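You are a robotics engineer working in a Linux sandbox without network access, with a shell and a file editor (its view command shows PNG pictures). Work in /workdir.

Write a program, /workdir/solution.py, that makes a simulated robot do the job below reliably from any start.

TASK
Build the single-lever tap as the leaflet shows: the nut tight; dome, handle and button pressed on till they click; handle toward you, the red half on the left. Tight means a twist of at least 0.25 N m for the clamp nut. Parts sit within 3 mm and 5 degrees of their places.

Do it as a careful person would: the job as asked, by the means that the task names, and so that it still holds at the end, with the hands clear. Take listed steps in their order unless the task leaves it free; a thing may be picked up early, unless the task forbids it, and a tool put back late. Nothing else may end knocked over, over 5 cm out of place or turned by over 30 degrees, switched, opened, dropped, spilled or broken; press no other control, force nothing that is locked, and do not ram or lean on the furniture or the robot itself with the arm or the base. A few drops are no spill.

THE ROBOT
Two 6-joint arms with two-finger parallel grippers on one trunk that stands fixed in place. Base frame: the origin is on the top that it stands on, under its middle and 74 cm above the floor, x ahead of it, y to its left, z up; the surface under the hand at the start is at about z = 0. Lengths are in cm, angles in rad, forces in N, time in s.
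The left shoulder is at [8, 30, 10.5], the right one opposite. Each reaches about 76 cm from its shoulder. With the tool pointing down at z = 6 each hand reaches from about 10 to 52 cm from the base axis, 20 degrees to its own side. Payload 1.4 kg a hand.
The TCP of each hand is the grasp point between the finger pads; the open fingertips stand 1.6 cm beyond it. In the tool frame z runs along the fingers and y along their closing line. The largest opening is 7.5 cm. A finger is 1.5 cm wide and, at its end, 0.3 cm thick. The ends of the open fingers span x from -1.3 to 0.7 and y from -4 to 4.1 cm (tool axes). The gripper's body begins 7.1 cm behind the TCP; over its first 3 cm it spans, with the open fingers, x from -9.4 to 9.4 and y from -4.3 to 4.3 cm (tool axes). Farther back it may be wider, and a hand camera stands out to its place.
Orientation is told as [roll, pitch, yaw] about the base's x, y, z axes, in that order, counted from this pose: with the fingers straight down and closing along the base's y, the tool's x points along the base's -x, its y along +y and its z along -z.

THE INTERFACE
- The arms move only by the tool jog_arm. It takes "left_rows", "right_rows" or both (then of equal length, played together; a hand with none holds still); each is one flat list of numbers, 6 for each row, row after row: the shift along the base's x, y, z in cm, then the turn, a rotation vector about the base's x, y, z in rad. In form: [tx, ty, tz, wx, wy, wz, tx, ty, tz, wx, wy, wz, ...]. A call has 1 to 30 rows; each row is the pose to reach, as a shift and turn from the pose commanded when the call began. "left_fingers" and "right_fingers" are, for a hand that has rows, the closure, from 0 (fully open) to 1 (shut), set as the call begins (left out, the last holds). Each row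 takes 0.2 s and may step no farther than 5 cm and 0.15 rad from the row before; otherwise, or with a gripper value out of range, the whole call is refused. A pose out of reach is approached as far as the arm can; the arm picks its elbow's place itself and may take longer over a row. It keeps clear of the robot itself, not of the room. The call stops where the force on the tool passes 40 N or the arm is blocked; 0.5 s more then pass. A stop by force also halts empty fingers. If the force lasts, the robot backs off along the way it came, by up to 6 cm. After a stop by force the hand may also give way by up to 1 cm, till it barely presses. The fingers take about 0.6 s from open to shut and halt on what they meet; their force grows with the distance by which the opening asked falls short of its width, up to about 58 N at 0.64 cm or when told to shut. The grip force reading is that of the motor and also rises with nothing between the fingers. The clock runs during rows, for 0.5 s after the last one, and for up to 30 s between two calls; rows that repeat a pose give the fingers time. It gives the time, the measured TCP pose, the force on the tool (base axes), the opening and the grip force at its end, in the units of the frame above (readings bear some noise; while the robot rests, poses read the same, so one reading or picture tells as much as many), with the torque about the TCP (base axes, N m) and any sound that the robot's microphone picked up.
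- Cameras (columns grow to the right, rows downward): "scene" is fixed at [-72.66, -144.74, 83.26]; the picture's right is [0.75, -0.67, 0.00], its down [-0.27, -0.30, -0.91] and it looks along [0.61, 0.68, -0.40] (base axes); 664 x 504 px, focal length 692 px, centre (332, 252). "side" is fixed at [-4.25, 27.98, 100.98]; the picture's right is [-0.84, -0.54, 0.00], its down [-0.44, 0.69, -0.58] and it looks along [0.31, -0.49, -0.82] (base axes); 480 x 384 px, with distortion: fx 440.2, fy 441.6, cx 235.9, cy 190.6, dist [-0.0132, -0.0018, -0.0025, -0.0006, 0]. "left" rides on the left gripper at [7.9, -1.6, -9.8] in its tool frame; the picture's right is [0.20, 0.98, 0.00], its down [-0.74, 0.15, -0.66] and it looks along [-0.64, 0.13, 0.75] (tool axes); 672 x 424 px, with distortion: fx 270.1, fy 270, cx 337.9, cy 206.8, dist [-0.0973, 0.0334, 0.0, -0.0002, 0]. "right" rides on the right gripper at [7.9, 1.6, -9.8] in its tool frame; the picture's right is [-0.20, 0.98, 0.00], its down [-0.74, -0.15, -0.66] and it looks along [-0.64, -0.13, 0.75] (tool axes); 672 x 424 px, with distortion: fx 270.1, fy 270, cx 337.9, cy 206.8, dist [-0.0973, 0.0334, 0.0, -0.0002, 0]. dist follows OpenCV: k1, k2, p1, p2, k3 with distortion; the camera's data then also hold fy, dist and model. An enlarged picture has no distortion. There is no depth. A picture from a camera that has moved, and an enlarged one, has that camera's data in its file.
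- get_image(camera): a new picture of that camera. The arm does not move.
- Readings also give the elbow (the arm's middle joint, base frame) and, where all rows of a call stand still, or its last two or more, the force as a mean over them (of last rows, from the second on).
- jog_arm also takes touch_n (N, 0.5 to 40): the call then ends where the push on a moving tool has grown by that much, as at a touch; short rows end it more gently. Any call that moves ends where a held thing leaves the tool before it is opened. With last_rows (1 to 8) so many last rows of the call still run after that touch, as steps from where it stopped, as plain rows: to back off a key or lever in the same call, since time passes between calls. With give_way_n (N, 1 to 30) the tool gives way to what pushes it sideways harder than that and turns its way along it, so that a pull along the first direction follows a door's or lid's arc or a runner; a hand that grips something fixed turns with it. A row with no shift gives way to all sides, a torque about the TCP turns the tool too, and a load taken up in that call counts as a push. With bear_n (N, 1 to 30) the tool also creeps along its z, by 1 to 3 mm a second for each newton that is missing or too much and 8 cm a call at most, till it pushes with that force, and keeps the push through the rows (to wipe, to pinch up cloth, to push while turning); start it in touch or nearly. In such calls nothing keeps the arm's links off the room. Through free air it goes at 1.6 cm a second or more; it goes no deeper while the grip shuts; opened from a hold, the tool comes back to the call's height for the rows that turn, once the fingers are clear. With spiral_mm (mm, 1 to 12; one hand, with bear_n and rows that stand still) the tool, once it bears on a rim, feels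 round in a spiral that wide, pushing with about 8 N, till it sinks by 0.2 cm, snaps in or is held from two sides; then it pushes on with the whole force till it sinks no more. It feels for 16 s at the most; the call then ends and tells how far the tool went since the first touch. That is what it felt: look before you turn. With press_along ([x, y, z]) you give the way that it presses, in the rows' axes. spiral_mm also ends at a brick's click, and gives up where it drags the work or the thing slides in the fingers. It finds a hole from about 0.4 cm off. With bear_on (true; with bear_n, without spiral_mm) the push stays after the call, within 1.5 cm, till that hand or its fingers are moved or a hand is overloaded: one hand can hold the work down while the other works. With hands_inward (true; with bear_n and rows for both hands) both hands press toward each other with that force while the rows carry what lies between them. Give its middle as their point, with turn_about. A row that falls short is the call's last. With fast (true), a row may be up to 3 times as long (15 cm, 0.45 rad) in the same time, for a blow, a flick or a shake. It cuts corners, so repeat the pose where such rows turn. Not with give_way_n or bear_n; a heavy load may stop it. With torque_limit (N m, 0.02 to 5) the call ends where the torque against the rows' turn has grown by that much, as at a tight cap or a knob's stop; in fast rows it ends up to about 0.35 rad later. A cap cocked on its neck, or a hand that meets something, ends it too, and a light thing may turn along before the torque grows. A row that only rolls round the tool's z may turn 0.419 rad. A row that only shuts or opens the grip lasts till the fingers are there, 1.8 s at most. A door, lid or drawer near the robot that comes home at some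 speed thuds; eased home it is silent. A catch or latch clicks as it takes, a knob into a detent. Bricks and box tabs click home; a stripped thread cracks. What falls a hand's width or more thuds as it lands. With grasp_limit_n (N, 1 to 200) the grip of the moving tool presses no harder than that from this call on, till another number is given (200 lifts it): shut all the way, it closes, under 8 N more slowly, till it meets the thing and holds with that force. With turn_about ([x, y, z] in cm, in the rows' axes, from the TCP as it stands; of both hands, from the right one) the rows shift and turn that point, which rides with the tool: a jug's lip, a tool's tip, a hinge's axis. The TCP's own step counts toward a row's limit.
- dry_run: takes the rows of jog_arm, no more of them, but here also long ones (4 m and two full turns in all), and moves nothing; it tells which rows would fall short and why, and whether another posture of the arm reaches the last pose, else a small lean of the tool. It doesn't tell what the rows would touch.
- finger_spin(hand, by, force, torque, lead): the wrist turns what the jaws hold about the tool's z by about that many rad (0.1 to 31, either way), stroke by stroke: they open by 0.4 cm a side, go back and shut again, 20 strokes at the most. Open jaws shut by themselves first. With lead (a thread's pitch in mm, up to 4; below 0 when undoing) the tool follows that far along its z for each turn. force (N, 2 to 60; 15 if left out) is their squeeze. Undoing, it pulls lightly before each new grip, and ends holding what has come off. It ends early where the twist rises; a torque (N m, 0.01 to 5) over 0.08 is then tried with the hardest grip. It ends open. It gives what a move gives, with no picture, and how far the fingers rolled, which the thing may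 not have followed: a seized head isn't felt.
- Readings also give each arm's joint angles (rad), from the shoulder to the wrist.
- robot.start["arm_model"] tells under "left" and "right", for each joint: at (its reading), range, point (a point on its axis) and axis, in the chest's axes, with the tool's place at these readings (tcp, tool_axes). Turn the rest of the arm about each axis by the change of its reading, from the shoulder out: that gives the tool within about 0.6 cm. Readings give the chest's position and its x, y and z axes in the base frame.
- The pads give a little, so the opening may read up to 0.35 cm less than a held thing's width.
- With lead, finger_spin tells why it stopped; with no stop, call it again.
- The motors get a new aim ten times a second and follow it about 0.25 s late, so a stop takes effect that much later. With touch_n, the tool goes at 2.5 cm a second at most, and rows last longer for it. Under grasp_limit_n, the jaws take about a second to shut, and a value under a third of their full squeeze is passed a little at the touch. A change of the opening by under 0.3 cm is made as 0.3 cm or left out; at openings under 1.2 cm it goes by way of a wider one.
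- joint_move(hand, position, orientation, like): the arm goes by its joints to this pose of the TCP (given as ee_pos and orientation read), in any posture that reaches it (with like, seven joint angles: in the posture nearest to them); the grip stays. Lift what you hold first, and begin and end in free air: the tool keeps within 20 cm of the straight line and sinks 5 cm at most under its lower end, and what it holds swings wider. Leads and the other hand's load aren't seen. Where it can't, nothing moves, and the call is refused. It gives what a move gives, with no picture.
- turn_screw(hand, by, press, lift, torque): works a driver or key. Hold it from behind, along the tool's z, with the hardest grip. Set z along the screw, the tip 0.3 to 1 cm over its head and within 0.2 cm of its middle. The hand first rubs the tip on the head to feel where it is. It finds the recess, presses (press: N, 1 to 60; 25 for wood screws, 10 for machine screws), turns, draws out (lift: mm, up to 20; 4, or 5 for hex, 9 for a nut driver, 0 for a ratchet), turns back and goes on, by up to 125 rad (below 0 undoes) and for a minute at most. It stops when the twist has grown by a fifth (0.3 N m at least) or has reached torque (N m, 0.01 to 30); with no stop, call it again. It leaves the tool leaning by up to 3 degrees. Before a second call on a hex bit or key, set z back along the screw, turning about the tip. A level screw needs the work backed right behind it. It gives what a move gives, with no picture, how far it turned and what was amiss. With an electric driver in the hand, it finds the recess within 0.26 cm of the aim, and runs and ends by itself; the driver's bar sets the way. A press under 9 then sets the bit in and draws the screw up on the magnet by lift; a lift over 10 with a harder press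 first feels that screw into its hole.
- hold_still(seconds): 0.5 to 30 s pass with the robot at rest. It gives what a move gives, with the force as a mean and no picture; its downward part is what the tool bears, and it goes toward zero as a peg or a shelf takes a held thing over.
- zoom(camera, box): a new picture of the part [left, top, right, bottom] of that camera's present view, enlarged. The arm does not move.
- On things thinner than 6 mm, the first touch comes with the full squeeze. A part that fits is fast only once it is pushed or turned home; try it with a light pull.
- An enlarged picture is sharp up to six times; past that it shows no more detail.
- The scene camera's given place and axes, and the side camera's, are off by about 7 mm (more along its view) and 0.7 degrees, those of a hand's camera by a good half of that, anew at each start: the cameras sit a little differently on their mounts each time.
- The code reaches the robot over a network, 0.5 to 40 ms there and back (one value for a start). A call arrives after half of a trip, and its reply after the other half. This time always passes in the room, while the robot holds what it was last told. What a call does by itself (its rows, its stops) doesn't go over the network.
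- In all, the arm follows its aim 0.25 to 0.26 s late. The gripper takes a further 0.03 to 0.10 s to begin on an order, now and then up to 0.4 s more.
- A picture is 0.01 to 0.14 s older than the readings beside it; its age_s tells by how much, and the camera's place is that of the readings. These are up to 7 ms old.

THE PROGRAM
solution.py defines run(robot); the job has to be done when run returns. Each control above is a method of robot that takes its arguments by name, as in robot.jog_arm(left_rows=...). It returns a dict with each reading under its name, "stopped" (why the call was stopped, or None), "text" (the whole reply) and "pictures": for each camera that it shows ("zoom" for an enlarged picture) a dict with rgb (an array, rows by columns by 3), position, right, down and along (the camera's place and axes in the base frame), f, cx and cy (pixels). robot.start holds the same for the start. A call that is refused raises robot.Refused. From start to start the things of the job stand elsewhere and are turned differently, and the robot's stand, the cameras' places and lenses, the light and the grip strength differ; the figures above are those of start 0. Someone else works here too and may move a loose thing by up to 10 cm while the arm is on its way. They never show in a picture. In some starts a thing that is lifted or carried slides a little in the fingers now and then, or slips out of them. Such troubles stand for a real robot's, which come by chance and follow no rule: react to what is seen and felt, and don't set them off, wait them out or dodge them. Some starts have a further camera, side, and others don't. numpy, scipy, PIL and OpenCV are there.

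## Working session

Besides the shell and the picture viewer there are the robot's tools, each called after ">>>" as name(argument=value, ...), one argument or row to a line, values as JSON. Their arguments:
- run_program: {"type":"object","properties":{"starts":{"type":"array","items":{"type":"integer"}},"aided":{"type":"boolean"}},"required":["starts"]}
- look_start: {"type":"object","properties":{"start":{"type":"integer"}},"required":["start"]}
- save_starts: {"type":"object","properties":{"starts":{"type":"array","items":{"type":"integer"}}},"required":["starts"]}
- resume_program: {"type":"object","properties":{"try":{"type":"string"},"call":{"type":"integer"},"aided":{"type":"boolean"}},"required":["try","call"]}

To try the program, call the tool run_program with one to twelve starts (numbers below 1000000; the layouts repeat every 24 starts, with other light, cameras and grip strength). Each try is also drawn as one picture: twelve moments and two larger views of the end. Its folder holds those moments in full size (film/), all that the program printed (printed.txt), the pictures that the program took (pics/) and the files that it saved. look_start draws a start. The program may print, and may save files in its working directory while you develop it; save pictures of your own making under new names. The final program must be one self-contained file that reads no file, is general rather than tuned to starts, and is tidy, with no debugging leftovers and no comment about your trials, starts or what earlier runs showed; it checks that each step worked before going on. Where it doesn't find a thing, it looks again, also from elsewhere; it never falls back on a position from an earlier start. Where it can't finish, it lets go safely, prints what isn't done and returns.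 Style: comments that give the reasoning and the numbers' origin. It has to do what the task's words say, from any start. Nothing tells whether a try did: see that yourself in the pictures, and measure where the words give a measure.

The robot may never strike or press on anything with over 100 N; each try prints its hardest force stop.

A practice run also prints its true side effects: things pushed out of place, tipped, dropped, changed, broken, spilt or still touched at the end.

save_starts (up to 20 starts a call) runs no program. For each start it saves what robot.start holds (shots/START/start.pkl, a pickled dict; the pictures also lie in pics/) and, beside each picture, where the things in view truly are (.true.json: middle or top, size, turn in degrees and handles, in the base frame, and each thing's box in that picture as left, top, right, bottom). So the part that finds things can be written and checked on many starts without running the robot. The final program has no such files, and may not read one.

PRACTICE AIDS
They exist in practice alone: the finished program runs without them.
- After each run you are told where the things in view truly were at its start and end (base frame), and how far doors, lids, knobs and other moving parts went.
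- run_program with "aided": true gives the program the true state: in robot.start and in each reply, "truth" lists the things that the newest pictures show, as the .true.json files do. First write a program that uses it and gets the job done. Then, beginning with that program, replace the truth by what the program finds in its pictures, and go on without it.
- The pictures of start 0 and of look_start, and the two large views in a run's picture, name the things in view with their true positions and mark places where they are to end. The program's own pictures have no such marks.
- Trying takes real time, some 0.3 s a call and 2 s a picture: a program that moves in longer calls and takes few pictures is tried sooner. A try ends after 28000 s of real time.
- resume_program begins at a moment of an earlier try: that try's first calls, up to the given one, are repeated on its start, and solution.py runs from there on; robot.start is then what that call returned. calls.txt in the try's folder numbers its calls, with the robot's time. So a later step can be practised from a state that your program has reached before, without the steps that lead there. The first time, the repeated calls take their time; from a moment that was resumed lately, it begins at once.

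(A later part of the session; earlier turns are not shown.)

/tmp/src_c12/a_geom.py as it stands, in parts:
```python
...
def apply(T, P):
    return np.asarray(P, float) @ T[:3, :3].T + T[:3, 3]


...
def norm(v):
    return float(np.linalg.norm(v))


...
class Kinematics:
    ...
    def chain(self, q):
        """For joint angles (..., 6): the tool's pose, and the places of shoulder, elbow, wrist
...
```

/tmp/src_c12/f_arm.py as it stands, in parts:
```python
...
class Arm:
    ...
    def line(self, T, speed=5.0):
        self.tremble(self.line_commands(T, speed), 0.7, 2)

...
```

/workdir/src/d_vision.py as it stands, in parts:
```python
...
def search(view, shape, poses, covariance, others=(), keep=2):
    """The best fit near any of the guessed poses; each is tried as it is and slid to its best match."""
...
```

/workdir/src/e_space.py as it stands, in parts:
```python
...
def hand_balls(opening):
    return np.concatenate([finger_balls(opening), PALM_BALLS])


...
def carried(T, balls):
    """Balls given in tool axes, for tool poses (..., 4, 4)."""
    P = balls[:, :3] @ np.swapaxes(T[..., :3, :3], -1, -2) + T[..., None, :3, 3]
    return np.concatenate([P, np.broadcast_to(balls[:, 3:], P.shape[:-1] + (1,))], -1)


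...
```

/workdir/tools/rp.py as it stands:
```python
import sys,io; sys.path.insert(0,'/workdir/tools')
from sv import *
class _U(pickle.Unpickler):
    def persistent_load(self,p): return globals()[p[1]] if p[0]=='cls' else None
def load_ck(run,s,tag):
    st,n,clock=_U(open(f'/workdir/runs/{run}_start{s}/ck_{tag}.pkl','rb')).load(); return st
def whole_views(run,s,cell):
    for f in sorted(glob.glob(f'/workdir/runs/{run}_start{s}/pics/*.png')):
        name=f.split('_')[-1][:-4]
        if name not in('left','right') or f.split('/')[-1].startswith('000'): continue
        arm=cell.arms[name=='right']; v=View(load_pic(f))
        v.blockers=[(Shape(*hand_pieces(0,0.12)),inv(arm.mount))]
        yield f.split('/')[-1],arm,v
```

```bash
cd /workdir && cat > /tmp/t10.py <<'E'
import sys; sys.path.insert(0,'/workdir/tools')
from rp import *
import collections,re
from scipy.optimize import differential_evolution
cell=load_ck('036',55,'p1')['cell']
out=pickle.load(open('runs/032_start7/probe.pkl','rb'))
D=[]
for name,q,qs,r,near,r1,_ in out:
    arm=cell.arms[name=='right']
    m=re.search(r'row (\d+): ([^;]*); short by ([\d.]+) cm',r)
    if m and "robot's body" not in m.group(2): continue
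    k=int(m.group(1))-1 if m else 8
    for j in range(min(k+1,8)):
        if j>=3:
            T,pts=arm.kin.chain(qs[j]); D.append((name,T,pts,j==k,float(m.group(3)) if j==k else 0))
print(len(D),sum(d[3] for d in D))
pickle.dump(D,open('/tmp/D.pkl','wb'))
for d in D:
    if d[3] and d[4]<1.0: print(d[0],'short',d[4],'tcp',d[1][:3,3].round(1),'z',d[1][:3,2].round(2),'x',d[1][:3,0].round(2),'wrist',d[2][3].round(1))
import cv2
im=np.full((900,1500,3),255,np.uint8)
for d in D:
    for c,(off,P) in enumerate(((0,d[1][:3,3]),(500,apply(d[1],(0,0,-8))),(1000,d[2][3]))):
        if -24<P[1]<24 or c: cv2.circle(im,(int(off+200+P[0]*10),int(450-P[2]*12)),3,(0,0,255) if d[3] else (0,160,0),-1)
        cv2.circle(im,(int(off+200+P[0]*10),int(650-P[1]*7)),2,(0,0,255) if d[3] else (0,160,0),-1)
for off in (0,500,1000):
    for x in (-10,0,10,20): cv2.line(im,(off+200+x*10,0),(off+200+x*10,900),(200,200,200))
for z in (0,10,20,30): cv2.line(im,(0,450-z*12),(1500,450-z*12),(200,200,200))
cv2.imwrite('/tmp/m.png',im)
E
python /tmp/t10.py
```

```text
1060 110
right short 0.3 tcp [  2.6 -14.4   4.1] z [-0.12  0.13 -0.98] x [-0.95 -0.29  0.08] wrist [  8.7 -15.3  20.2]
right short 0.6 tcp [  3.2 -13.6   5.9] z [-0.15  0.37 -0.92] x [-0.97  0.13  0.21] wrist [ 10.  -20.2  20.3]
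right short 0.3 tcp [  2.3 -15.7   2. ] z [ 0.13 -0.   -0.99] x [ 0.99 -0.03  0.13] wrist [ -4.3 -15.5  17.9]
right short 0.4 tcp [  1.5 -14.7   4.1] z [ 0.39  0.44 -0.81] x [-0.73 -0.39 -0.56] wrist [ -1.8 -20.4  20. ]
right short 0.7 tcp [  1.6 -14.6   4.2] z [ 0.17  0.62 -0.77] x [-0.42 -0.66 -0.62] wrist [  0.7 -22.   19.7]
right short 0.8 tcp [  2.4 -14.4   4.3] z [ 0.01  0.17 -0.98] x [-1.   -0.06 -0.02] wrist [  6.6 -17.   20.7]
right short 0.7 tcp [  1.7 -14.6   4.3] z [ 0.24  0.51 -0.83] x [-0.6  -0.59 -0.54] wrist [  0.3 -20.5  20.4]
right short 0.9 tcp [  2.7 -14.4   4. ] z [-0.21  0.12 -0.97] x [-0.96 -0.19  0.19] wrist [ 10.5 -15.6  19.3]
right short 0.3 tcp [  0.4 -14.3   5.8] z [ 0.14  0.8  -0.58] x [-0.5  -0.45 -0.74] wrist [  0.2 -25.7  18.7]
right short 0.8 tcp [  3.4 -13.6   5.7] z [-0.2   0.36 -0.91] x [-0.96  0.09  0.25] wrist [ 10.9 -20.   19.8]
right short 0.9 tcp [  3.4 -13.6   5.7] z [-0.19  0.37 -0.91] x [-0.96  0.12  0.25] wrist [ 10.8 -20.3  19.7]
right short 0.9 tcp [  2.3 -15.7   2. ] z [-0.46  0.32 -0.83] x [ 0.68 -0.47 -0.56] wrist [  7.  -18.9  18.3]
right short 0.6 tcp [  3.3 -16.4   6.9] z [-0.21 -0.26 -0.94] x [-0.59 -0.74  0.33] wrist [ 9.4 -8.8 21.1]
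```

View /tmp/m.png

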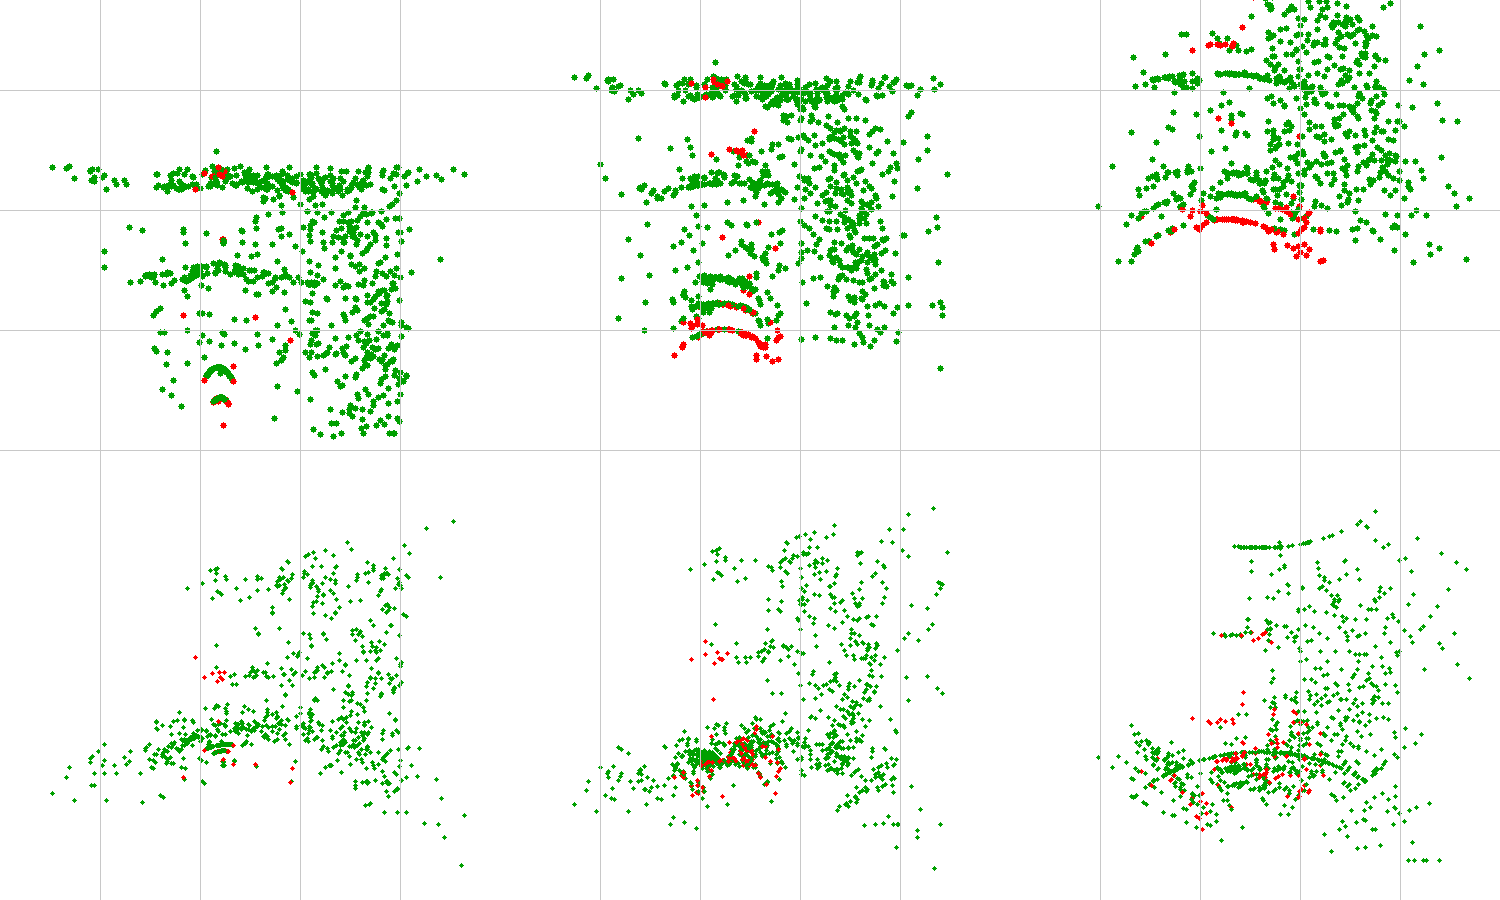

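```bash
cd /workdir && cat > /tmp/t11.py <<'E'
import sys; sys.path.insert(0,'/workdir/tools')
from rp import *
from scipy.optimize import differential_evolution
D=pickle.load(open('/tmp/D.pkl','rb'))
D=[d for d in D if d[1][2,3]<12 and d[1][0,3]<18]
lab=np.array([d[3] for d in D]); print(len(D),lab.sum())
B=np.array([carried(d[1],hand_balls(6.7)) for d in D])
def gaps(p,shape):
    if shape=='box':
        c=np.array([p[0],0]); h=np.array([p[1],p[2]]); d=np.abs(B[...,[0,2]]-c)-h
        return (np.linalg.norm(np.maximum(d,0),axis=-1)+np.minimum(d.max(-1),0)-B[...,3]).min(1)-p[3]
    return (np.hypot(B[...,0]-p[0],B[...,2]-p[2])-B[...,3]).min(1)-p[1]
for shape in('box','cyl'):
    def loss(p):
        g=gaps(p,shape); return np.minimum(np.logaddexp(0,np.where(lab,g,-g)/0.15),4).sum()
    r=differential_evolution(loss,[(0,10),(0,7),(-3,12),(0,3)],seed=1,popsize=15,maxiter=60,tol=1e-3)
    g=gaps(r.x,shape); print(shape,r.x,r.fun,'wrong',((g<0)!=lab).sum())
    for d,x in zip(D,g):
        if (x<0)!=d[3]: print('  ',d[0],d[3],d[4],round(x,2),d[1][:3,3].round(1),d[1][:3,2].round(2),d[1][:3,0].round(2))
E
time python /tmp/t11.py | head -70
```

```text
409 90
box [4.996 0.    4.255 0.   ] 119.347930727891 wrong 48
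   right False 0 -0.22 [  2.2 -14.4   4.3] [ 0.03  0.23 -0.97] [-0.66 -0.73 -0.19]
   right False 0 -0.24 [  2.2 -14.4   4.4] [ 0.03  0.23 -0.97] [-0.62 -0.76 -0.2 ]
   right False 0 -0.11 [  3.3 -13.6   5.8] [-0.24  0.29 -0.93] [-0.97 -0.12  0.21]
   right True 1.6 4.69 [  5.5 -16.4  11.1] [-0.04  0.16 -0.99] [ 1.    0.05 -0.04]
   right True 1.8 0.22 [  2.3 -15.7   2. ] [-0.27  0.05 -0.96] [ 0.95 -0.17 -0.27]
   right True 2.2 2.47 [  1.4 -14.7   4.1] [ 0.18  0.14 -0.97] [0.98 0.03 0.18]
   right True 0.6 0.2 [  3.2 -13.6   5.9] [-0.15  0.37 -0.92] [-0.97  0.13  0.21]
   right True 1.2 0.64 [  2.3 -14.4   4.3] [ 0.07  0.16 -0.98] [-0.99  0.16 -0.05]
   right True 2.3 0.17 [  2.8 -14.5   3.9] [-0.64  0.31 -0.7 ] [ 0.72 -0.08 -0.69]
   right False 0 -0.09 [  2.7 -13.5   6.5] [-0.2   0.1  -0.97] [-0.71 -0.7   0.07]
   right False 0 -0.24 [  2.6 -14.4   4.2] [-0.23 -0.06 -0.97] [-0.71 -0.67  0.21]
   right True 1.6 4.47 [  9.1 -18.9   9.1] [ 0.19  0.2  -0.96] [-0.91 -0.32 -0.25]
   right False 0 -0.23 [  2.  -14.5   4.4] [ 0.14  0.29 -0.94] [-0.8  -0.53 -0.29]
   right False 0 -0.13 [  2.3 -14.4   4.3] [ 0.05  0.19 -0.98] [-0.96 -0.25 -0.1 ]
   right True 0.3 1.72 [  2.3 -15.7   2. ] [ 0.13 -0.   -0.99] [ 0.99 -0.03  0.13]
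   right False 0 -0.2 [  2.  -14.5   4.4] [ 0.17  0.32 -0.93] [-0.79 -0.53 -0.32]
   right True 1.3 0.51 [  2.3 -14.4   4.3] [ 0.05  0.17 -0.98] [-0.99  0.11 -0.03]
   right True 1.8 0.45 [  2.7 -14.4   4. ] [-0.63  0.2  -0.75] [ 0.77  0.03 -0.64]
   right True 1.3 0.9 [  2.6 -14.4   4.1] [-0.56  0.2  -0.81] [ 0.82  0.02 -0.57]
   right True 1.4 0.36 [  2.4 -14.4   4.3] [ 0.01  0.17 -0.98] [-0.99  0.12  0.01]
   right False 0 -0.03 [  2.7 -13.5   6.5] [-0.16  0.17 -0.97] [-0.78 -0.63  0.02]
   right False 0 -0.25 [  2.5 -14.4   4.2] [-0.19  0.   -0.98] [-0.77 -0.62  0.15]
   right False 0 -0.25 [  2.4 -14.4   4.3] [-0.06  0.12 -0.99] [-0.77 -0.63 -0.03]
   right True 1.1 0.1 [  1.9 -14.5   4.1] [-0.15  0.01 -0.99] [-0.98  0.09  0.15]
   right False 0 -0.15 [  2.7 -14.5   4. ] [-0.5   0.55 -0.67] [ 0.6  -0.34 -0.73]
   right False 0 -1.46 [17.4 11.6  4. ] [ 0.73 -0.15 -0.67] [-0.65  0.13 -0.75]
   right True 1.4 0.29 [  2.3 -14.4   4.3] [ 0.04  0.16 -0.99] [-0.97  0.24  0.  ]
   right True 1.2 0.13 [  2.4 -14.4   4.3] [ 0.01  0.17 -0.98] [-1.    0.03 -0.  ]
   right True 1.7 8.06 [ -1.7 -18.2  11.2] [-0.49  0.33 -0.81] [ 0.77 -0.26 -0.58]
   right True 1.4 0.4 [  2.3 -14.4   4.3] [ 0.03  0.17 -0.99] [-0.98  0.2   0.  ]
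   right False 0 -0.29 [  2.  -14.5   4.4] [ 0.1   0.36 -0.93] [-0.59 -0.73 -0.35]
   right False 0 -0.01 [  2.2 -14.4   4.4] [ 0.12  0.21 -0.97] [-0.96 -0.22 -0.16]
   right True 2.4 0.37 [  2.3 -15.7   2. ] [-0.31  0.03 -0.95] [ 0.94 -0.09 -0.31]
   right False 0 -0.35 [  2.5 -14.4   4.2] [-0.09  0.12 -0.99] [-0.92 -0.39  0.04]
   right False 0 -0.09 [  3.2 -13.6   5.9] [-0.25  0.24 -0.94] [-0.95 -0.26  0.19]
   right True 1.9 0.01 [  2.5 -14.4   4.2] [-0.06  0.18 -0.98] [-0.99  0.14  0.08]
   right False 0 -0.41 [  1.9 -14.5   4.4] [ 0.12  0.45 -0.89] [-0.5  -0.74 -0.44]
   right False 0 -0.42 [  2.6 -14.4   4.1] [-0.25 -0.01 -0.97] [-0.81 -0.54  0.21]
   right False 0 -0.3 [  2.5 -14.4   4.2] [-0.06  0.15 -0.99] [-0.95 -0.32  0.01]
   right True 2.3 0.04 [  2.9 -14.5   3.9] [-0.63  0.36 -0.69] [ 0.7  -0.13 -0.7 ]
   right True 2.0 0.11 [  2.5 -14.4   4.2] [-0.05  0.19 -0.98] [-0.98  0.2   0.08]
   right True 0.3 0.8 [  0.4 -14.3   5.8] [ 0.14  0.8  -0.58] [-0.5  -0.45 -0.74]
   right False 0 -0.02 [  2.2 -14.4   4.4] [ 0.11  0.22 -0.97] [-0.94 -0.28 -0.17]
   right True 2.7 0.63 [  2.3 -15.7   2. ] [-0.32  0.01 -0.95] [ 0.95 -0.03 -0.32]
   right False 0 -0.07 [  2.5 -14.4   4.2] [-0.45  0.46 -0.77] [ 0.69 -0.37 -0.62]
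   right True 0.6 1.37 [  3.3 -16.4   6.9] [-0.21 -0.26 -0.94] [-0.59 -0.74  0.33]
   right False 0 -0.16 [  2.3 -14.4   4.3] [ 0.04  0.19 -0.98] [-0.9  -0.43 -0.12]
   left False 0 -0.02 [ 15.5 -19.3   3.5] [ 0.67 -0.2  -0.72] [-0.69  0.2  -0.7 ]
cyl [ 3.046  5.142 -3.     0.79 ] 144.4074052574126 wrong 51
   right True 1.8 0.02 [  1.4 -14.8   4. ] [ 0.21  0.7  -0.69] [-0.41 -0.57 -0.71]
   right False 0 -1.69 [  2.3 -15.7   2. ] [ 0.04 -0.01 -1.  ] [ 0.99 -0.12  0.04]
   right True 1.6 6.99 [  5.5 -16.4  11.1] [-0.04  0.16 -0.99] [ 1.    0.05 -0.04]
   right True 2.2 0.02 [  1.4 -14.7   4.1] [ 0.18  0.14 -0.97] [0.98 0.03 0.18]
   right True 0.6 1.07 [  3.2 -13.6   5.9] [-0.15  0.37 -0.92] [-0.97  0.13  0.21]
   right False 0 -0.02 [  1.9 -14.5   4.4] [ 0.23  0.25 -0.94] [-0.92 -0.25 -0.29]
   right False 0 -1.72 [  2.3 -15.7   2. ] [ 0.39 -0.02 -0.92] [ 0.92 -0.04  0.39]
   right False 0 -0.16 [  1.5 -14.7   4.2] [ 0.42  0.38 -0.83] [-0.78 -0.31 -0.54]
   right True 1.2 0.1 [  2.3 -14.4   4.3] [ 0.07  0.16 -0.98] [-0.99  0.16 -0.05]
   right True 1.6 6.66 [  9.1 -18.9   9.1] [ 0.19  0.2  -0.96] [-0.91 -0.32 -0.25]
   right False 0 -1.71 [  2.3 -15.7   2. ] [ 0.07 -0.01 -1.  ] [ 0.98 -0.18  0.07]
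   right False 0 -0.02 [  2.3 -14.4   4.3] [ 0.05  0.19 -0.98] [-0.96 -0.25 -0.1 ]
   right False 0 -0.17 [  1.5 -14.7   4.2] [ 0.42  0.4  -0.82] [-0.77 -0.32 -0.55]
   right True 1.3 0.04 [  2.3 -14.4   4.3] [ 0.05  0.17 -0.98] [-0.99  0.11 -0.03]
   right True 1.0 0.26 [  1.5 -14.7   4.1] [ 0.14  0.69 -0.71] [-0.35 -0.64 -0.69]
   right True 2.3 0.17 [  2.9 -14.5   3.8] [-0.59  0.45 -0.66] [ 0.65 -0.21 -0.73]
   right False 0 -1.65 [  2.3 -15.7   2. ] [ 0.28 -0.13 -0.95] [ 0.87 -0.39  0.31]
   right False 0 -1.69 [  2.3 -15.7   2. ] [ 0.07 -0.01 -1.  ] [ 0.99 -0.11  0.07]
   right False 0 -1.74 [  2.3 -15.7   2. ] [ 0.13 -0.04 -0.99] [ 0.96 -0.25  0.14]
real	0m3.671s
user	0m3.351s
sys	0m0.899s
```

```bash
cd /workdir && cat > /tmp/t11.py <<'E'
import sys; sys.path.insert(0,'/workdir/tools')
from rp import *
from scipy.optimize import differential_evolution
D=pickle.load(open('/tmp/D.pkl','rb'))
D=[d for d in D if d[1][2,3]<14 and d[1][0,3]<22 and d[1][1,3]<-6]
lab=np.array([d[3] for d in D]); print(len(D),lab.sum())
Ts=np.array([d[1] for d in D])
# one tool point (or a mirrored pair) against one box
def boxd(P,lo,hi):
    d=np.abs(P-(lo+hi)/2)-np.abs(hi-lo)/2
    return np.linalg.norm(np.maximum(d,0),axis=-1)+np.minimum(d.max(-1),0)
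B=np.array([carried(d[1],hand_balls(6.7)) for d in D])
def g1(p): return (boxd(B[...,:3],np.array([p[0],-40,-5]),np.array([p[1],p[2],p[3]]))-B[...,3]).min(1)-p[4]
def g2(p):
    pts=np.array([[x,y,z,0] for x in np.linspace(p[5],p[6],4) for y in np.linspace(-p[7],p[7],4) for z in (p[8],p[8]-3)])
    return boxd(carried(Ts,pts)[...,:3],np.array([p[0],-40,-5]),np.array([p[1],p[2],p[3]])).min(1)-p[4]
def g3(p):
    pts=np.array([[p[5],p[6],p[7],0],[p[5],-p[6],p[7],0]])
    return boxd(carried(Ts,pts)[...,:3],np.array([p[0],-40,-5]),np.array([p[1],p[2],p[3]])).min(1)-p[4]
box=[(-10,8),(0,15),(-30,10),(0,25),(0,6)]
for gaps,b in((g1,box),(g2,box+[(-10,0),(-5,10),(0,10),(-14,2)]),(g3,box+[(-10,10),(0,10),(-20,3)])):
    def loss(p):
        g=gaps(p); return np.minimum(np.logaddexp(0,np.where(lab,g,-g)/0.15),4).sum()
    best=min((differential_evolution(loss,b,seed=s,popsize=15,maxiter=120,tol=1e-3) for s in (1,2)),key=lambda r:r.fun)
    g=gaps(best.x); print(gaps.__name__,best.x,best.fun,'wrong',((g<0)!=lab).sum(),flush=True)
    if ((g<0)!=lab).sum()<15:
      for d,x in zip(D,g):
        if (x<0)!=d[3]: print('  ',d[0],d[3],d[4],round(x,2),d[1][:3,3].round(1),d[1][:3,2].round(2),d[1][:3,0].round(2))
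E
time python /tmp/t11.py | head -70
```

```text
409 90
g1 [  5.904   5.904 -22.667   2.902   4.121] 33.41634172245795 wrong 11
   right True 0.3 0.09 [  2.6 -14.4   4.1] [-0.12  0.13 -0.98] [-0.95 -0.29  0.08]
   right True 1.6 2.61 [  5.5 -16.4  11.1] [-0.04  0.16 -0.99] [ 1.    0.05 -0.04]
   right True 2.2 1.23 [  1.4 -14.7   4.1] [ 0.18  0.14 -0.97] [0.98 0.03 0.18]
   right False 0 -0.12 [  3.2 -13.6   5.9] [-0.6   0.42 -0.68] [ 0.76  0.03 -0.65]
   right True 1.6 1.79 [  9.1 -18.9   9.1] [ 0.19  0.2  -0.96] [-0.91 -0.32 -0.25]
   right True 1.2 0.01 [  2.3 -15.7   2. ] [-0.45  0.26 -0.86] [ 0.74 -0.43 -0.52]
   right False 0 -0.03 [  3.3 -13.6   5.8] [-0.55  0.56 -0.62] [ 0.7  -0.09 -0.7 ]
   right True 1.7 5.9 [ -1.7 -18.2  11.2] [-0.49  0.33 -0.81] [ 0.77 -0.26 -0.58]
   right False 0 -0.11 [  3.2 -13.6   5.9] [-0.58  0.47 -0.66] [ 0.75 -0.02 -0.67]
   right True 0.9 0.14 [  2.3 -15.7   2. ] [-0.46  0.32 -0.83] [ 0.68 -0.47 -0.56]
   right True 0.6 0.14 [  3.3 -16.4   6.9] [-0.21 -0.26 -0.94] [-0.59 -0.74  0.33]
g2 [  6.04    6.04  -21.375   1.786   6.     -0.267  -4.469   4.112  -3.497] 31.27607109507517 wrong 8
   right True 1.6 6.07 [  5.5 -16.4  11.1] [-0.04  0.16 -0.99] [ 1.    0.05 -0.04]
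   right True 2.2 1.58 [  1.4 -14.7   4.1] [ 0.18  0.14 -0.97] [0.98 0.03 0.18]
   right True 1.6 5.01 [  9.1 -18.9   9.1] [ 0.19  0.2  -0.96] [-0.91 -0.32 -0.25]
   right True 0.3 0.08 [  2.3 -15.7   2. ] [ 0.13 -0.   -0.99] [ 0.99 -0.03  0.13]
   right True 0.4 0.04 [  1.5 -14.7   4.1] [ 0.39  0.44 -0.81] [-0.73 -0.39 -0.56]
   right True 1.7 8.01 [ -1.7 -18.2  11.2] [-0.49  0.33 -0.81] [ 0.77 -0.26 -0.58]
   right True 0.3 0.07 [  0.4 -14.3   5.8] [ 0.14  0.8  -0.58] [-0.5  -0.45 -0.74]
   right True 0.6 3.16 [  3.3 -16.4   6.9] [-0.21 -0.26 -0.94] [-0.59 -0.74  0.33]
g3 [  4.724   4.454 -19.448   3.372   6.     -2.129   3.518  -5.433] 38.564063312346946 wrong 10
   right True 1.6 6.56 [  5.5 -16.4  11.1] [-0.04  0.16 -0.99] [ 1.    0.05 -0.04]
   right True 2.2 1.78 [  1.4 -14.7   4.1] [ 0.18  0.14 -0.97] [0.98 0.03 0.18]
   right True 1.6 6.82 [  9.1 -18.9   9.1] [ 0.19  0.2  -0.96] [-0.91 -0.32 -0.25]
   right True 0.3 0.32 [  2.3 -15.7   2. ] [ 0.13 -0.   -0.99] [ 0.99 -0.03  0.13]
   right False 0 -0.22 [  2.7 -14.5   4. ] [-0.5   0.55 -0.67] [ 0.6  -0.34 -0.73]
   right True 1.7 8.56 [ -1.7 -18.2  11.2] [-0.49  0.33 -0.81] [ 0.77 -0.26 -0.58]
   right True 0.7 0.06 [  1.7 -14.6   4.3] [ 0.24  0.51 -0.83] [-0.6  -0.59 -0.54]
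   right False 0 -0.01 [  2.5 -14.4   4.2] [-0.06  0.15 -0.99] [-0.95 -0.32  0.01]
   right True 0.3 0.0 [  0.4 -14.3   5.8] [ 0.14  0.8  -0.58] [-0.5  -0.45 -0.74]
   right True 0.6 3.6 [  3.3 -16.4   6.9] [-0.21 -0.26 -0.94] [-0.59 -0.74  0.33]
real	1m36.298s
user	1m35.919s
sys	0m4.906s
```

```bash
cd /workdir && sed -n 44,62p src/e_space.py; for s in 39 40; do echo == $s; grep -n "glide\|ribbed\|gripped\|steady\|SETBACK\|TEXT" runs/036_start$s/out.txt | grep -v "fit \|offers\|SCAN" | awk '/GRIP glide/{p=9} p>0{print;p--}' | cut -c1-170; done; grep -h "ribbed" runs/036_start39/pics/*.true.json 2>/dev/null | head -2; grep -n "def show_truth" -A16 exp/dev.py
```

```text
class Space:
    """Distances from balls (x, y, z, radius) to a set of solids."""

    def __init__(self, solids):
        poses, half, self.round, skin = (np.array(column) for column in zip(*solids))
        self.axes, self.places = poses[:, :3, :3].astype(np.float32), poses[:, :3, 3].astype(np.float32)
        self.half, self.skin = half.astype(np.float32), skin.astype(np.float32)

    def distance(self, P):
        flat, best = P.reshape(-1, 3).astype(np.float32), np.inf
        for axes, place, half, is_round, skin in zip(self.axes, self.places, self.half, self.round, self.skin):
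            x, y, z = np.abs(axes.T @ (flat - place).T)
            x, y, z = (np.sqrt(x * x + y * y) if is_round else x) - half[0], y - half[1], z - half[2]
            outside = np.sqrt(np.maximum(x, 0) ** 2 + np.maximum(y, 0) ** 2 + np.maximum(z, 0) ** 2)
            best = np.minimum(best, outside + np.minimum(np.maximum(np.maximum(x, y), z), 0) - skin)
        return best.reshape(P.shape[:-1])

    def clearance(self, balls):
== 39
107:[76 98s] GRIP glide ring right cost 1.4 final lean 0.36 open 7.3 at [16.21  4.91] target [0.   0.   2.9  2.62]
108:[78 105s]   steady [ 0.17  0.03  0.16  0.13 -0.23 -0.09]
109:[79 105s] located glide ring off 0.15 [16.06  4.86  1.63]
110:[79 105s]    TRUE glide ring [15.5, 13.4, 1.8] yaw 12.0 tilt 0 [1.6, 2.0]
111:[79 105s]    TRUE glide ring [17.3, 4.6, 1.8] yaw 12.0 tilt 0 [1.6, 2.0]
112:[80 108s]   steady [-0.05 -0.05 -0.   -0.03  0.18  0.05]
113:[81 111s]   steady [-0.07 -0.04 -0.06  0.04  0.13 -0.16]
114:[82 113s] gripped True 5.37 57.4 [1.33 0.23 1.92 0.55 1.71 0.29] [-0.03 -0.06 -0.05  0.04  0.14 -0.1 ]
115:[83 116s]   steady [-0.13 -0.05 -0.21  0.05  0.22 -0.08]
300:[203 387s] GRIP glide ring right cost 1.7 final lean 0.24 open 7.3 at [13.44 13.81] target [0.   0.   8.14 2.36]
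301:[205 393s]   steady [-0.15 -0.19 -0.29 -0.63 -0.16 -0.04]
302:[206 393s] located glide ring off 0.13 [13.33 13.73  1.62]
303:[206 393s]    TRUE glide ring [14.7, 13.3, 1.8] yaw 19.0 tilt 0 [1.6, 2.0]
304:[206 393s]    TRUE glide ring [37.0, -15.5, 3.1] yaw -12.0 tilt 0 [2.9, 3.3]
305:[207 396s]   steady [-0.01  0.08 -0.08 -0.29  0.17  0.09]
306:[208 399s]   steady [-0.06  0.02  0.13 -0.12  0.23  0.01]
307:[209 401s] gripped True 5.33 59.1 [1.42 0.63 1.3  0.87 1.64 0.16] [ 0.   -0.    0.14  0.09  0.31  0.15]
308:[210 404s]   steady [-0.03  0.1  -0.03 -0.19  0.4   0.18]
== 40
127:[91 94s] GRIP glide ring right cost 1.4 final lean 0.36 open 7.3 at [19.41 10.8 ] target [0.   0.   2.9  2.62]
128:[93 100s]   steady [ 0.08  0.04  0.19  0.29 -0.43 -0.1 ]
129:[94 100s] located glide ring off 0.08 [19.43 10.85  1.62]
130:[94 100s]    TRUE glide ring [14.7, 18.2, 1.8] yaw 33.0 tilt 0 [1.6, 2.0]
131:[94 100s]    TRUE glide ring [19.5, 10.6, 1.8] yaw 33.0 tilt 0 [1.6, 2.0]
132:[95 103s]   steady [-0.1  -0.11 -0.13 -0.47  0.27  0.23]
133:[96 105s]   steady [ 0.07  0.07  0.06  0.48 -0.   -0.17]
134:[97 109s]   steady [ 0.07  0.05  0.18  0.41 -0.18  0.04]
135:[98 111s]   steady [ 0.04  0.02 -0.04 -0.07 -0.04  0.04]
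279:[214 260s] GRIP glide ring right cost 2.1 final lean 0.60 open 7.3 at [13.9  18.21] target [0.   0.   8.14 2.09]
280:[216 265s]   steady [ 0.19 -0.06 -0.01  0.16  0.15 -0.33]
281:[217 265s] located glide ring off 0.08 [13.93 18.14  1.62]
282:[217 265s]    TRUE glide ring [14.4, 17.9, 1.8] yaw 35.0 tilt 0 [1.6, 2.0]
283:[217 265s]    TRUE glide ring [37.1, -5.5, 3.1] yaw 17.0 tilt 0 [2.9, 3.3]
284:[218 268s]   steady [-0.02 -0.06  0.03  0.03  0.17  0.16]
285:[219 271s]   steady [-0.05 -0.04  0.12 -0.14 -0.08  0.25]
286:[220 273s] gripped True 5.34 60.2 [ 1.37  0.49  1.65  0.38  1.46 -0.17] [-0.    0.14  0.23  0.44 -0.04  0.13]
287:[221 277s]   steady [-0.01  0.05 -0.09  0.07  0.04  0.11]
76:def show_truth(name=''):
77-    for t in _S.get('truth',[]):
78-        if name in t['name']: say('   TRUE',t['name'],t['centre'],'yaw',t['yaw'],'tilt',t['tilt'],t['foot_top_z'])
79-import io
80-class _P(pickle.Pickler):
81-    def persistent_id(self,o):
82-        if isinstance(o,type) and globals().get(o.__name__) is o: return ('cls',o.__name__)
83-        if o is _S.get('robot'): return ('robot',)
84-class _U(pickle.Unpickler):
85-    def persistent_load(self,p): return globals()[p[1]] if p[0]=='cls' else _S['robot']
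86-def checkpoint(tag,state):
87-    with open('ck_%s.pkl'%tag,'wb') as f: _P(f).dump((state,_S['n'],_S['cell'].readings['clock']))
88-    say('CHECKPOINT',tag,'call',_S['n'])
89-def resumed(robot):
90-    """the state of the checkpoint named in /workdir/resume.txt, if this is a resumed try"""
91-    _S['robot']=robot
92-    if robot.start.get('clock',1)==0: return None
```

```bash
cd /workdir; wc -l src/*.py; ls tools exp; cat src/e_space.py
```

```text
   169 src/a_geom.py
   122 src/b_mesh.py
   109 src/c_parts.py
   257 src/d_vision.py
   125 src/e_space.py
   254 src/f_arm.py
   241 src/g_cell.py
   319 src/h_plan.py
   282 src/i_find.py
   265 src/j_survey.py
   255 src/k_handle.py
   159 src/l_fit.py
   147 src/m_steps.py
    40 src/z_run.py
  2744 total
exp:
base0.py
dev.py
e1.py
e2.py
e3.py
e4.py
flip.py
full.py
p1.py
p2.py
p3.py
probe.py
s1.py
s2.py
t1.py
t2.py

tools:
build.py
bundle.py
calib.py
ed.py
exq.py
exs.py
inhand.py
lib.py
lint.py
mont.py
ov.py
plans.py
rp.py
shapes0.py
sm.py
stack.py
sv.py
taps.json
weigh.py
# ----------------------------------------------------------------- free space
# A solid is (pose, half sizes, whether it is round about its z, radius of a skin round it).
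def cuboid(lo, hi, T=np.eye(4)):
    return T @ pose(p=np.add(lo, hi) / 2), np.subtract(hi, lo) / 2, False, 0.0


def drum(r, z0, z1):
    return pose(p=(0, 0, (z0 + z1) / 2)), np.array([r, 1e3, (z1 - z0) / 2]), True, 0.0


def capsule(a, b, r):
    z = unit(np.subtract(b, a))
    x = unit(np.cross(z, [0.3, 0.5, 0.8]))
    T = pose(np.stack([x, np.cross(z, x), z], 1), np.add(a, b) / 2)
    return T, np.array([0, 0, norm(np.subtract(b, a)) / 2]), False, r


TUBE = [(x, 0, z) for x, z in (SPOUT_PATH[k] for k in (1, 2, -7, -4, -1))]
# The tube's straight part rises by 0.46 rad.
TUBE_AXES = rot([0, -0.46, 0])
SOLIDS = {
    "base ring": [drum(2.9, 0, 1.1)],
    "glide ring": [drum(2.76, 0, 0.4)],
    "spout": [drum(2.75, 0, 4.76)] + [capsule(a, b, 1.05) for a, b in zip(TUBE, TUBE[1:])],
    "cartridge": [drum(1.75, 0, 3.4), drum(1.2, 0, 4.6), drum(0.64, 0, 6.0),
                  cuboid((1.6, -0.25, 0.2), (2.01, 0.25, 3.27))],
    "nut": [drum(2.4, 0, 2.6)],
    "dome": [drum(2.75, 0, 3.63)],
    "handle": [drum(2.25, 0, 1.98), drum(0.4, 0, 2.57), cuboid((1.5, -0.87, -0.34), (8.69, 0.87, 0.34), LEVER)],
    "button": [drum(1, 0, 1)],
    "tap": [cuboid((-5.5, -7, 0), (5.5, 7, BOARD_TOP)), cuboid((-1.3, -9.4, 0), (1.3, 9.4, 0.6)),
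            drum(2.1, 0, BODY_TOP)],
    "peg board": [cuboid((-4, -4.5, 0), (18, 4.5, 1.2)), drum(1.9, 0, 5.8)],
    "ribbed board": [cuboid((-8.5, -3.5, 0), (8.5, 3.5, 0.8))]
    + [cuboid((x - 0.4, -3.3, 0), (x + 0.4, 3.3, 1.6)) for x in (-5.7, -3.3, 3.3, 5.7)],
    # The sheet with 1 cm to spare, and the stand behind it.
    "leaflet": [cuboid((-3, -22, 0), (1, 22, 30.7), SHEET), cuboid((-20, -22, 0), (-6, 22, 13))],
}


def solids_at(kind, T):
    return [(T @ A, *rest) for A, *rest in SOLIDS[kind]]


class Space:
    """Distances from balls (x, y, z, radius) to a set of solids."""

    def __init__(self, solids):
        poses, half, self.round, skin = (np.array(column) for column in zip(*solids))
        self.axes, self.places = poses[:, :3, :3].astype(np.float32), poses[:, :3, 3].astype(np.float32)
        self.half, self.skin = half.astype(np.float32), skin.astype(np.float32)

    def distance(self, P):
        flat, best = P.reshape(-1, 3).astype(np.float32), np.inf
        for axes, place, half, is_round, skin in zip(self.axes, self.places, self.half, self.round, self.skin):
            x, y, z = np.abs(axes.T @ (flat - place).T)
            x, y, z = (np.sqrt(x * x + y * y) if is_round else x) - half[0], y - half[1], z - half[2]
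            outside = np.sqrt(np.maximum(x, 0) ** 2 + np.maximum(y, 0) ** 2 + np.maximum(z, 0) ** 2)
            best = np.minimum(best, outside + np.minimum(np.maximum(np.maximum(x, y), z), 0) - skin)
        return best.reshape(P.shape[:-1])

    def clearance(self, balls):
        return (self.distance(balls[..., :3]) - balls[..., 3]).min(-1)


def finger_balls(opening):
    """Balls that fill the fingers; they grow toward the palm, where the hand's place is less sure."""
    table, balls = np.array(FINGER[::-1]), []
    for z in (1.45, 0.9, 0.2, -0.7, -1.8, -3.2, -4.7, -6.2):
        x0, x1, inner, outer = (np.interp(z, table[:, 0], table[:, k]) for k in (1, 2, 3, 4))
        r, spare = (outer - inner) / 2, 0.08 * (1.45 - z)
        for x in np.linspace(x0 + r, x1 - r, int((x1 - x0) / (0.45 + 1.5 * r)) + 2):
            balls += [(x, side * (opening / 2 + inner + r + spare), z, r + spare) for side in (1, -1)]
    return np.array(balls)


# Palm, gripper motor, camera bracket and camera, from the robot's description and its pictures.
PALM_BALLS = np.array([(x, y, -8.7, 1.9) for x in (-7.8, -5.2, -2.7, -0.2) for y in (-4.2, -1.4, 1.4, 4.2)]
                      + [(-4.4, 0, -12.5, 3.6), (4.3, 0, -11.8, 1.6), (8.6, -1.3, -10.6, 2.3), (8.6, 1.3, -10.6, 2.3)])


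def hand_balls(opening):
    return np.concatenate([finger_balls(opening), PALM_BALLS])


def part_balls(kind, T):
    points = apply(T, shape_of(kind, 12).vertices)
    if kind in ("spout", "handle"):
        points = np.concatenate([points[::3], apply(T, shape_of(kind, 12).surface_points(1.6)[0])])
    _, first = np.unique(np.round(points / 1.2), axis=0, return_index=True)
    return np.c_[points[first], np.full(len(first), 0.1)]


def carried(T, balls):
    """Balls given in tool axes, for tool poses (..., 4, 4)."""
    P = balls[:, :3] @ np.swapaxes(T[..., :3, :3], -1, -2) + T[..., None, :3, 3]
    return np.concatenate([P, np.broadcast_to(balls[:, 3:], P.shape[:-1] + (1,))], -1)


def link_balls(points):
    """Balls along an arm's links, from the points of Kinematics.chain."""
    rows = [(0, 1, 0.35, 4.5), (0, 1, 0.7, 4.5), (1, 2, 0, 5.2), (1, 2, 0.25, 4.8), (1, 2, 0.5, 4.3),
            (1, 2, 0.75, 4.3), (2, 3, 0, 4.8), (3, 4, 0, 4.2), (3, 4, 0.7, 3.8)]
    a, b, t, r = (np.array(column) for column in zip(*rows))
    P = points[..., a, :] * (1 - t[:, None]) + points[..., b, :] * t[:, None]
    return np.concatenate([P, np.broadcast_to(r[:, None], P.shape[:-1] + (1,))], -1)


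def arm_rods(kin, q):
    """Rods (from, to, radius) round an arm's links, its wrist motors and its hand camera."""
    T, (shoulder, elbow, wrist, centre, motor) = kin.chain(q)
    return [(np.append(kin.base, 0), shoulder, 4.5), (shoulder, elbow, 4.0), (elbow, wrist, 4.5),
            (wrist, centre, 3.5), (centre, motor, 3.3), (apply(T, (-2, 0, -13)), apply(T, (8.8, 0, -10.6)), 1.0),
            (apply(T, (8.8, -1.7, -10.8)), apply(T, (8.8, 1.7, -10.8)), 1.8)]


def own_clearance(kin, points, balls):
    """How far balls (..., n, 4) stay from the arm's own foot and upper arm."""
    foot = np.broadcast_to(np.append(kin.base, 0), points[..., 0, :].shape)
    best = np.inf
    for a, b, r in ((foot, points[..., 0, :], 5.0), (points[..., 0, :], points[..., 1, :], 3.5)):
        d, to = (b - a)[..., None, :], balls[..., :3] - a[..., None, :]
        t = np.clip((to * d).sum(-1, keepdims=True) / (d * d).sum(-1, keepdims=True), 0, 1)
        best = np.minimum(best, (np.linalg.norm(to - t * d, axis=-1) - r - balls[..., 3]).min(-1))
    return best
```

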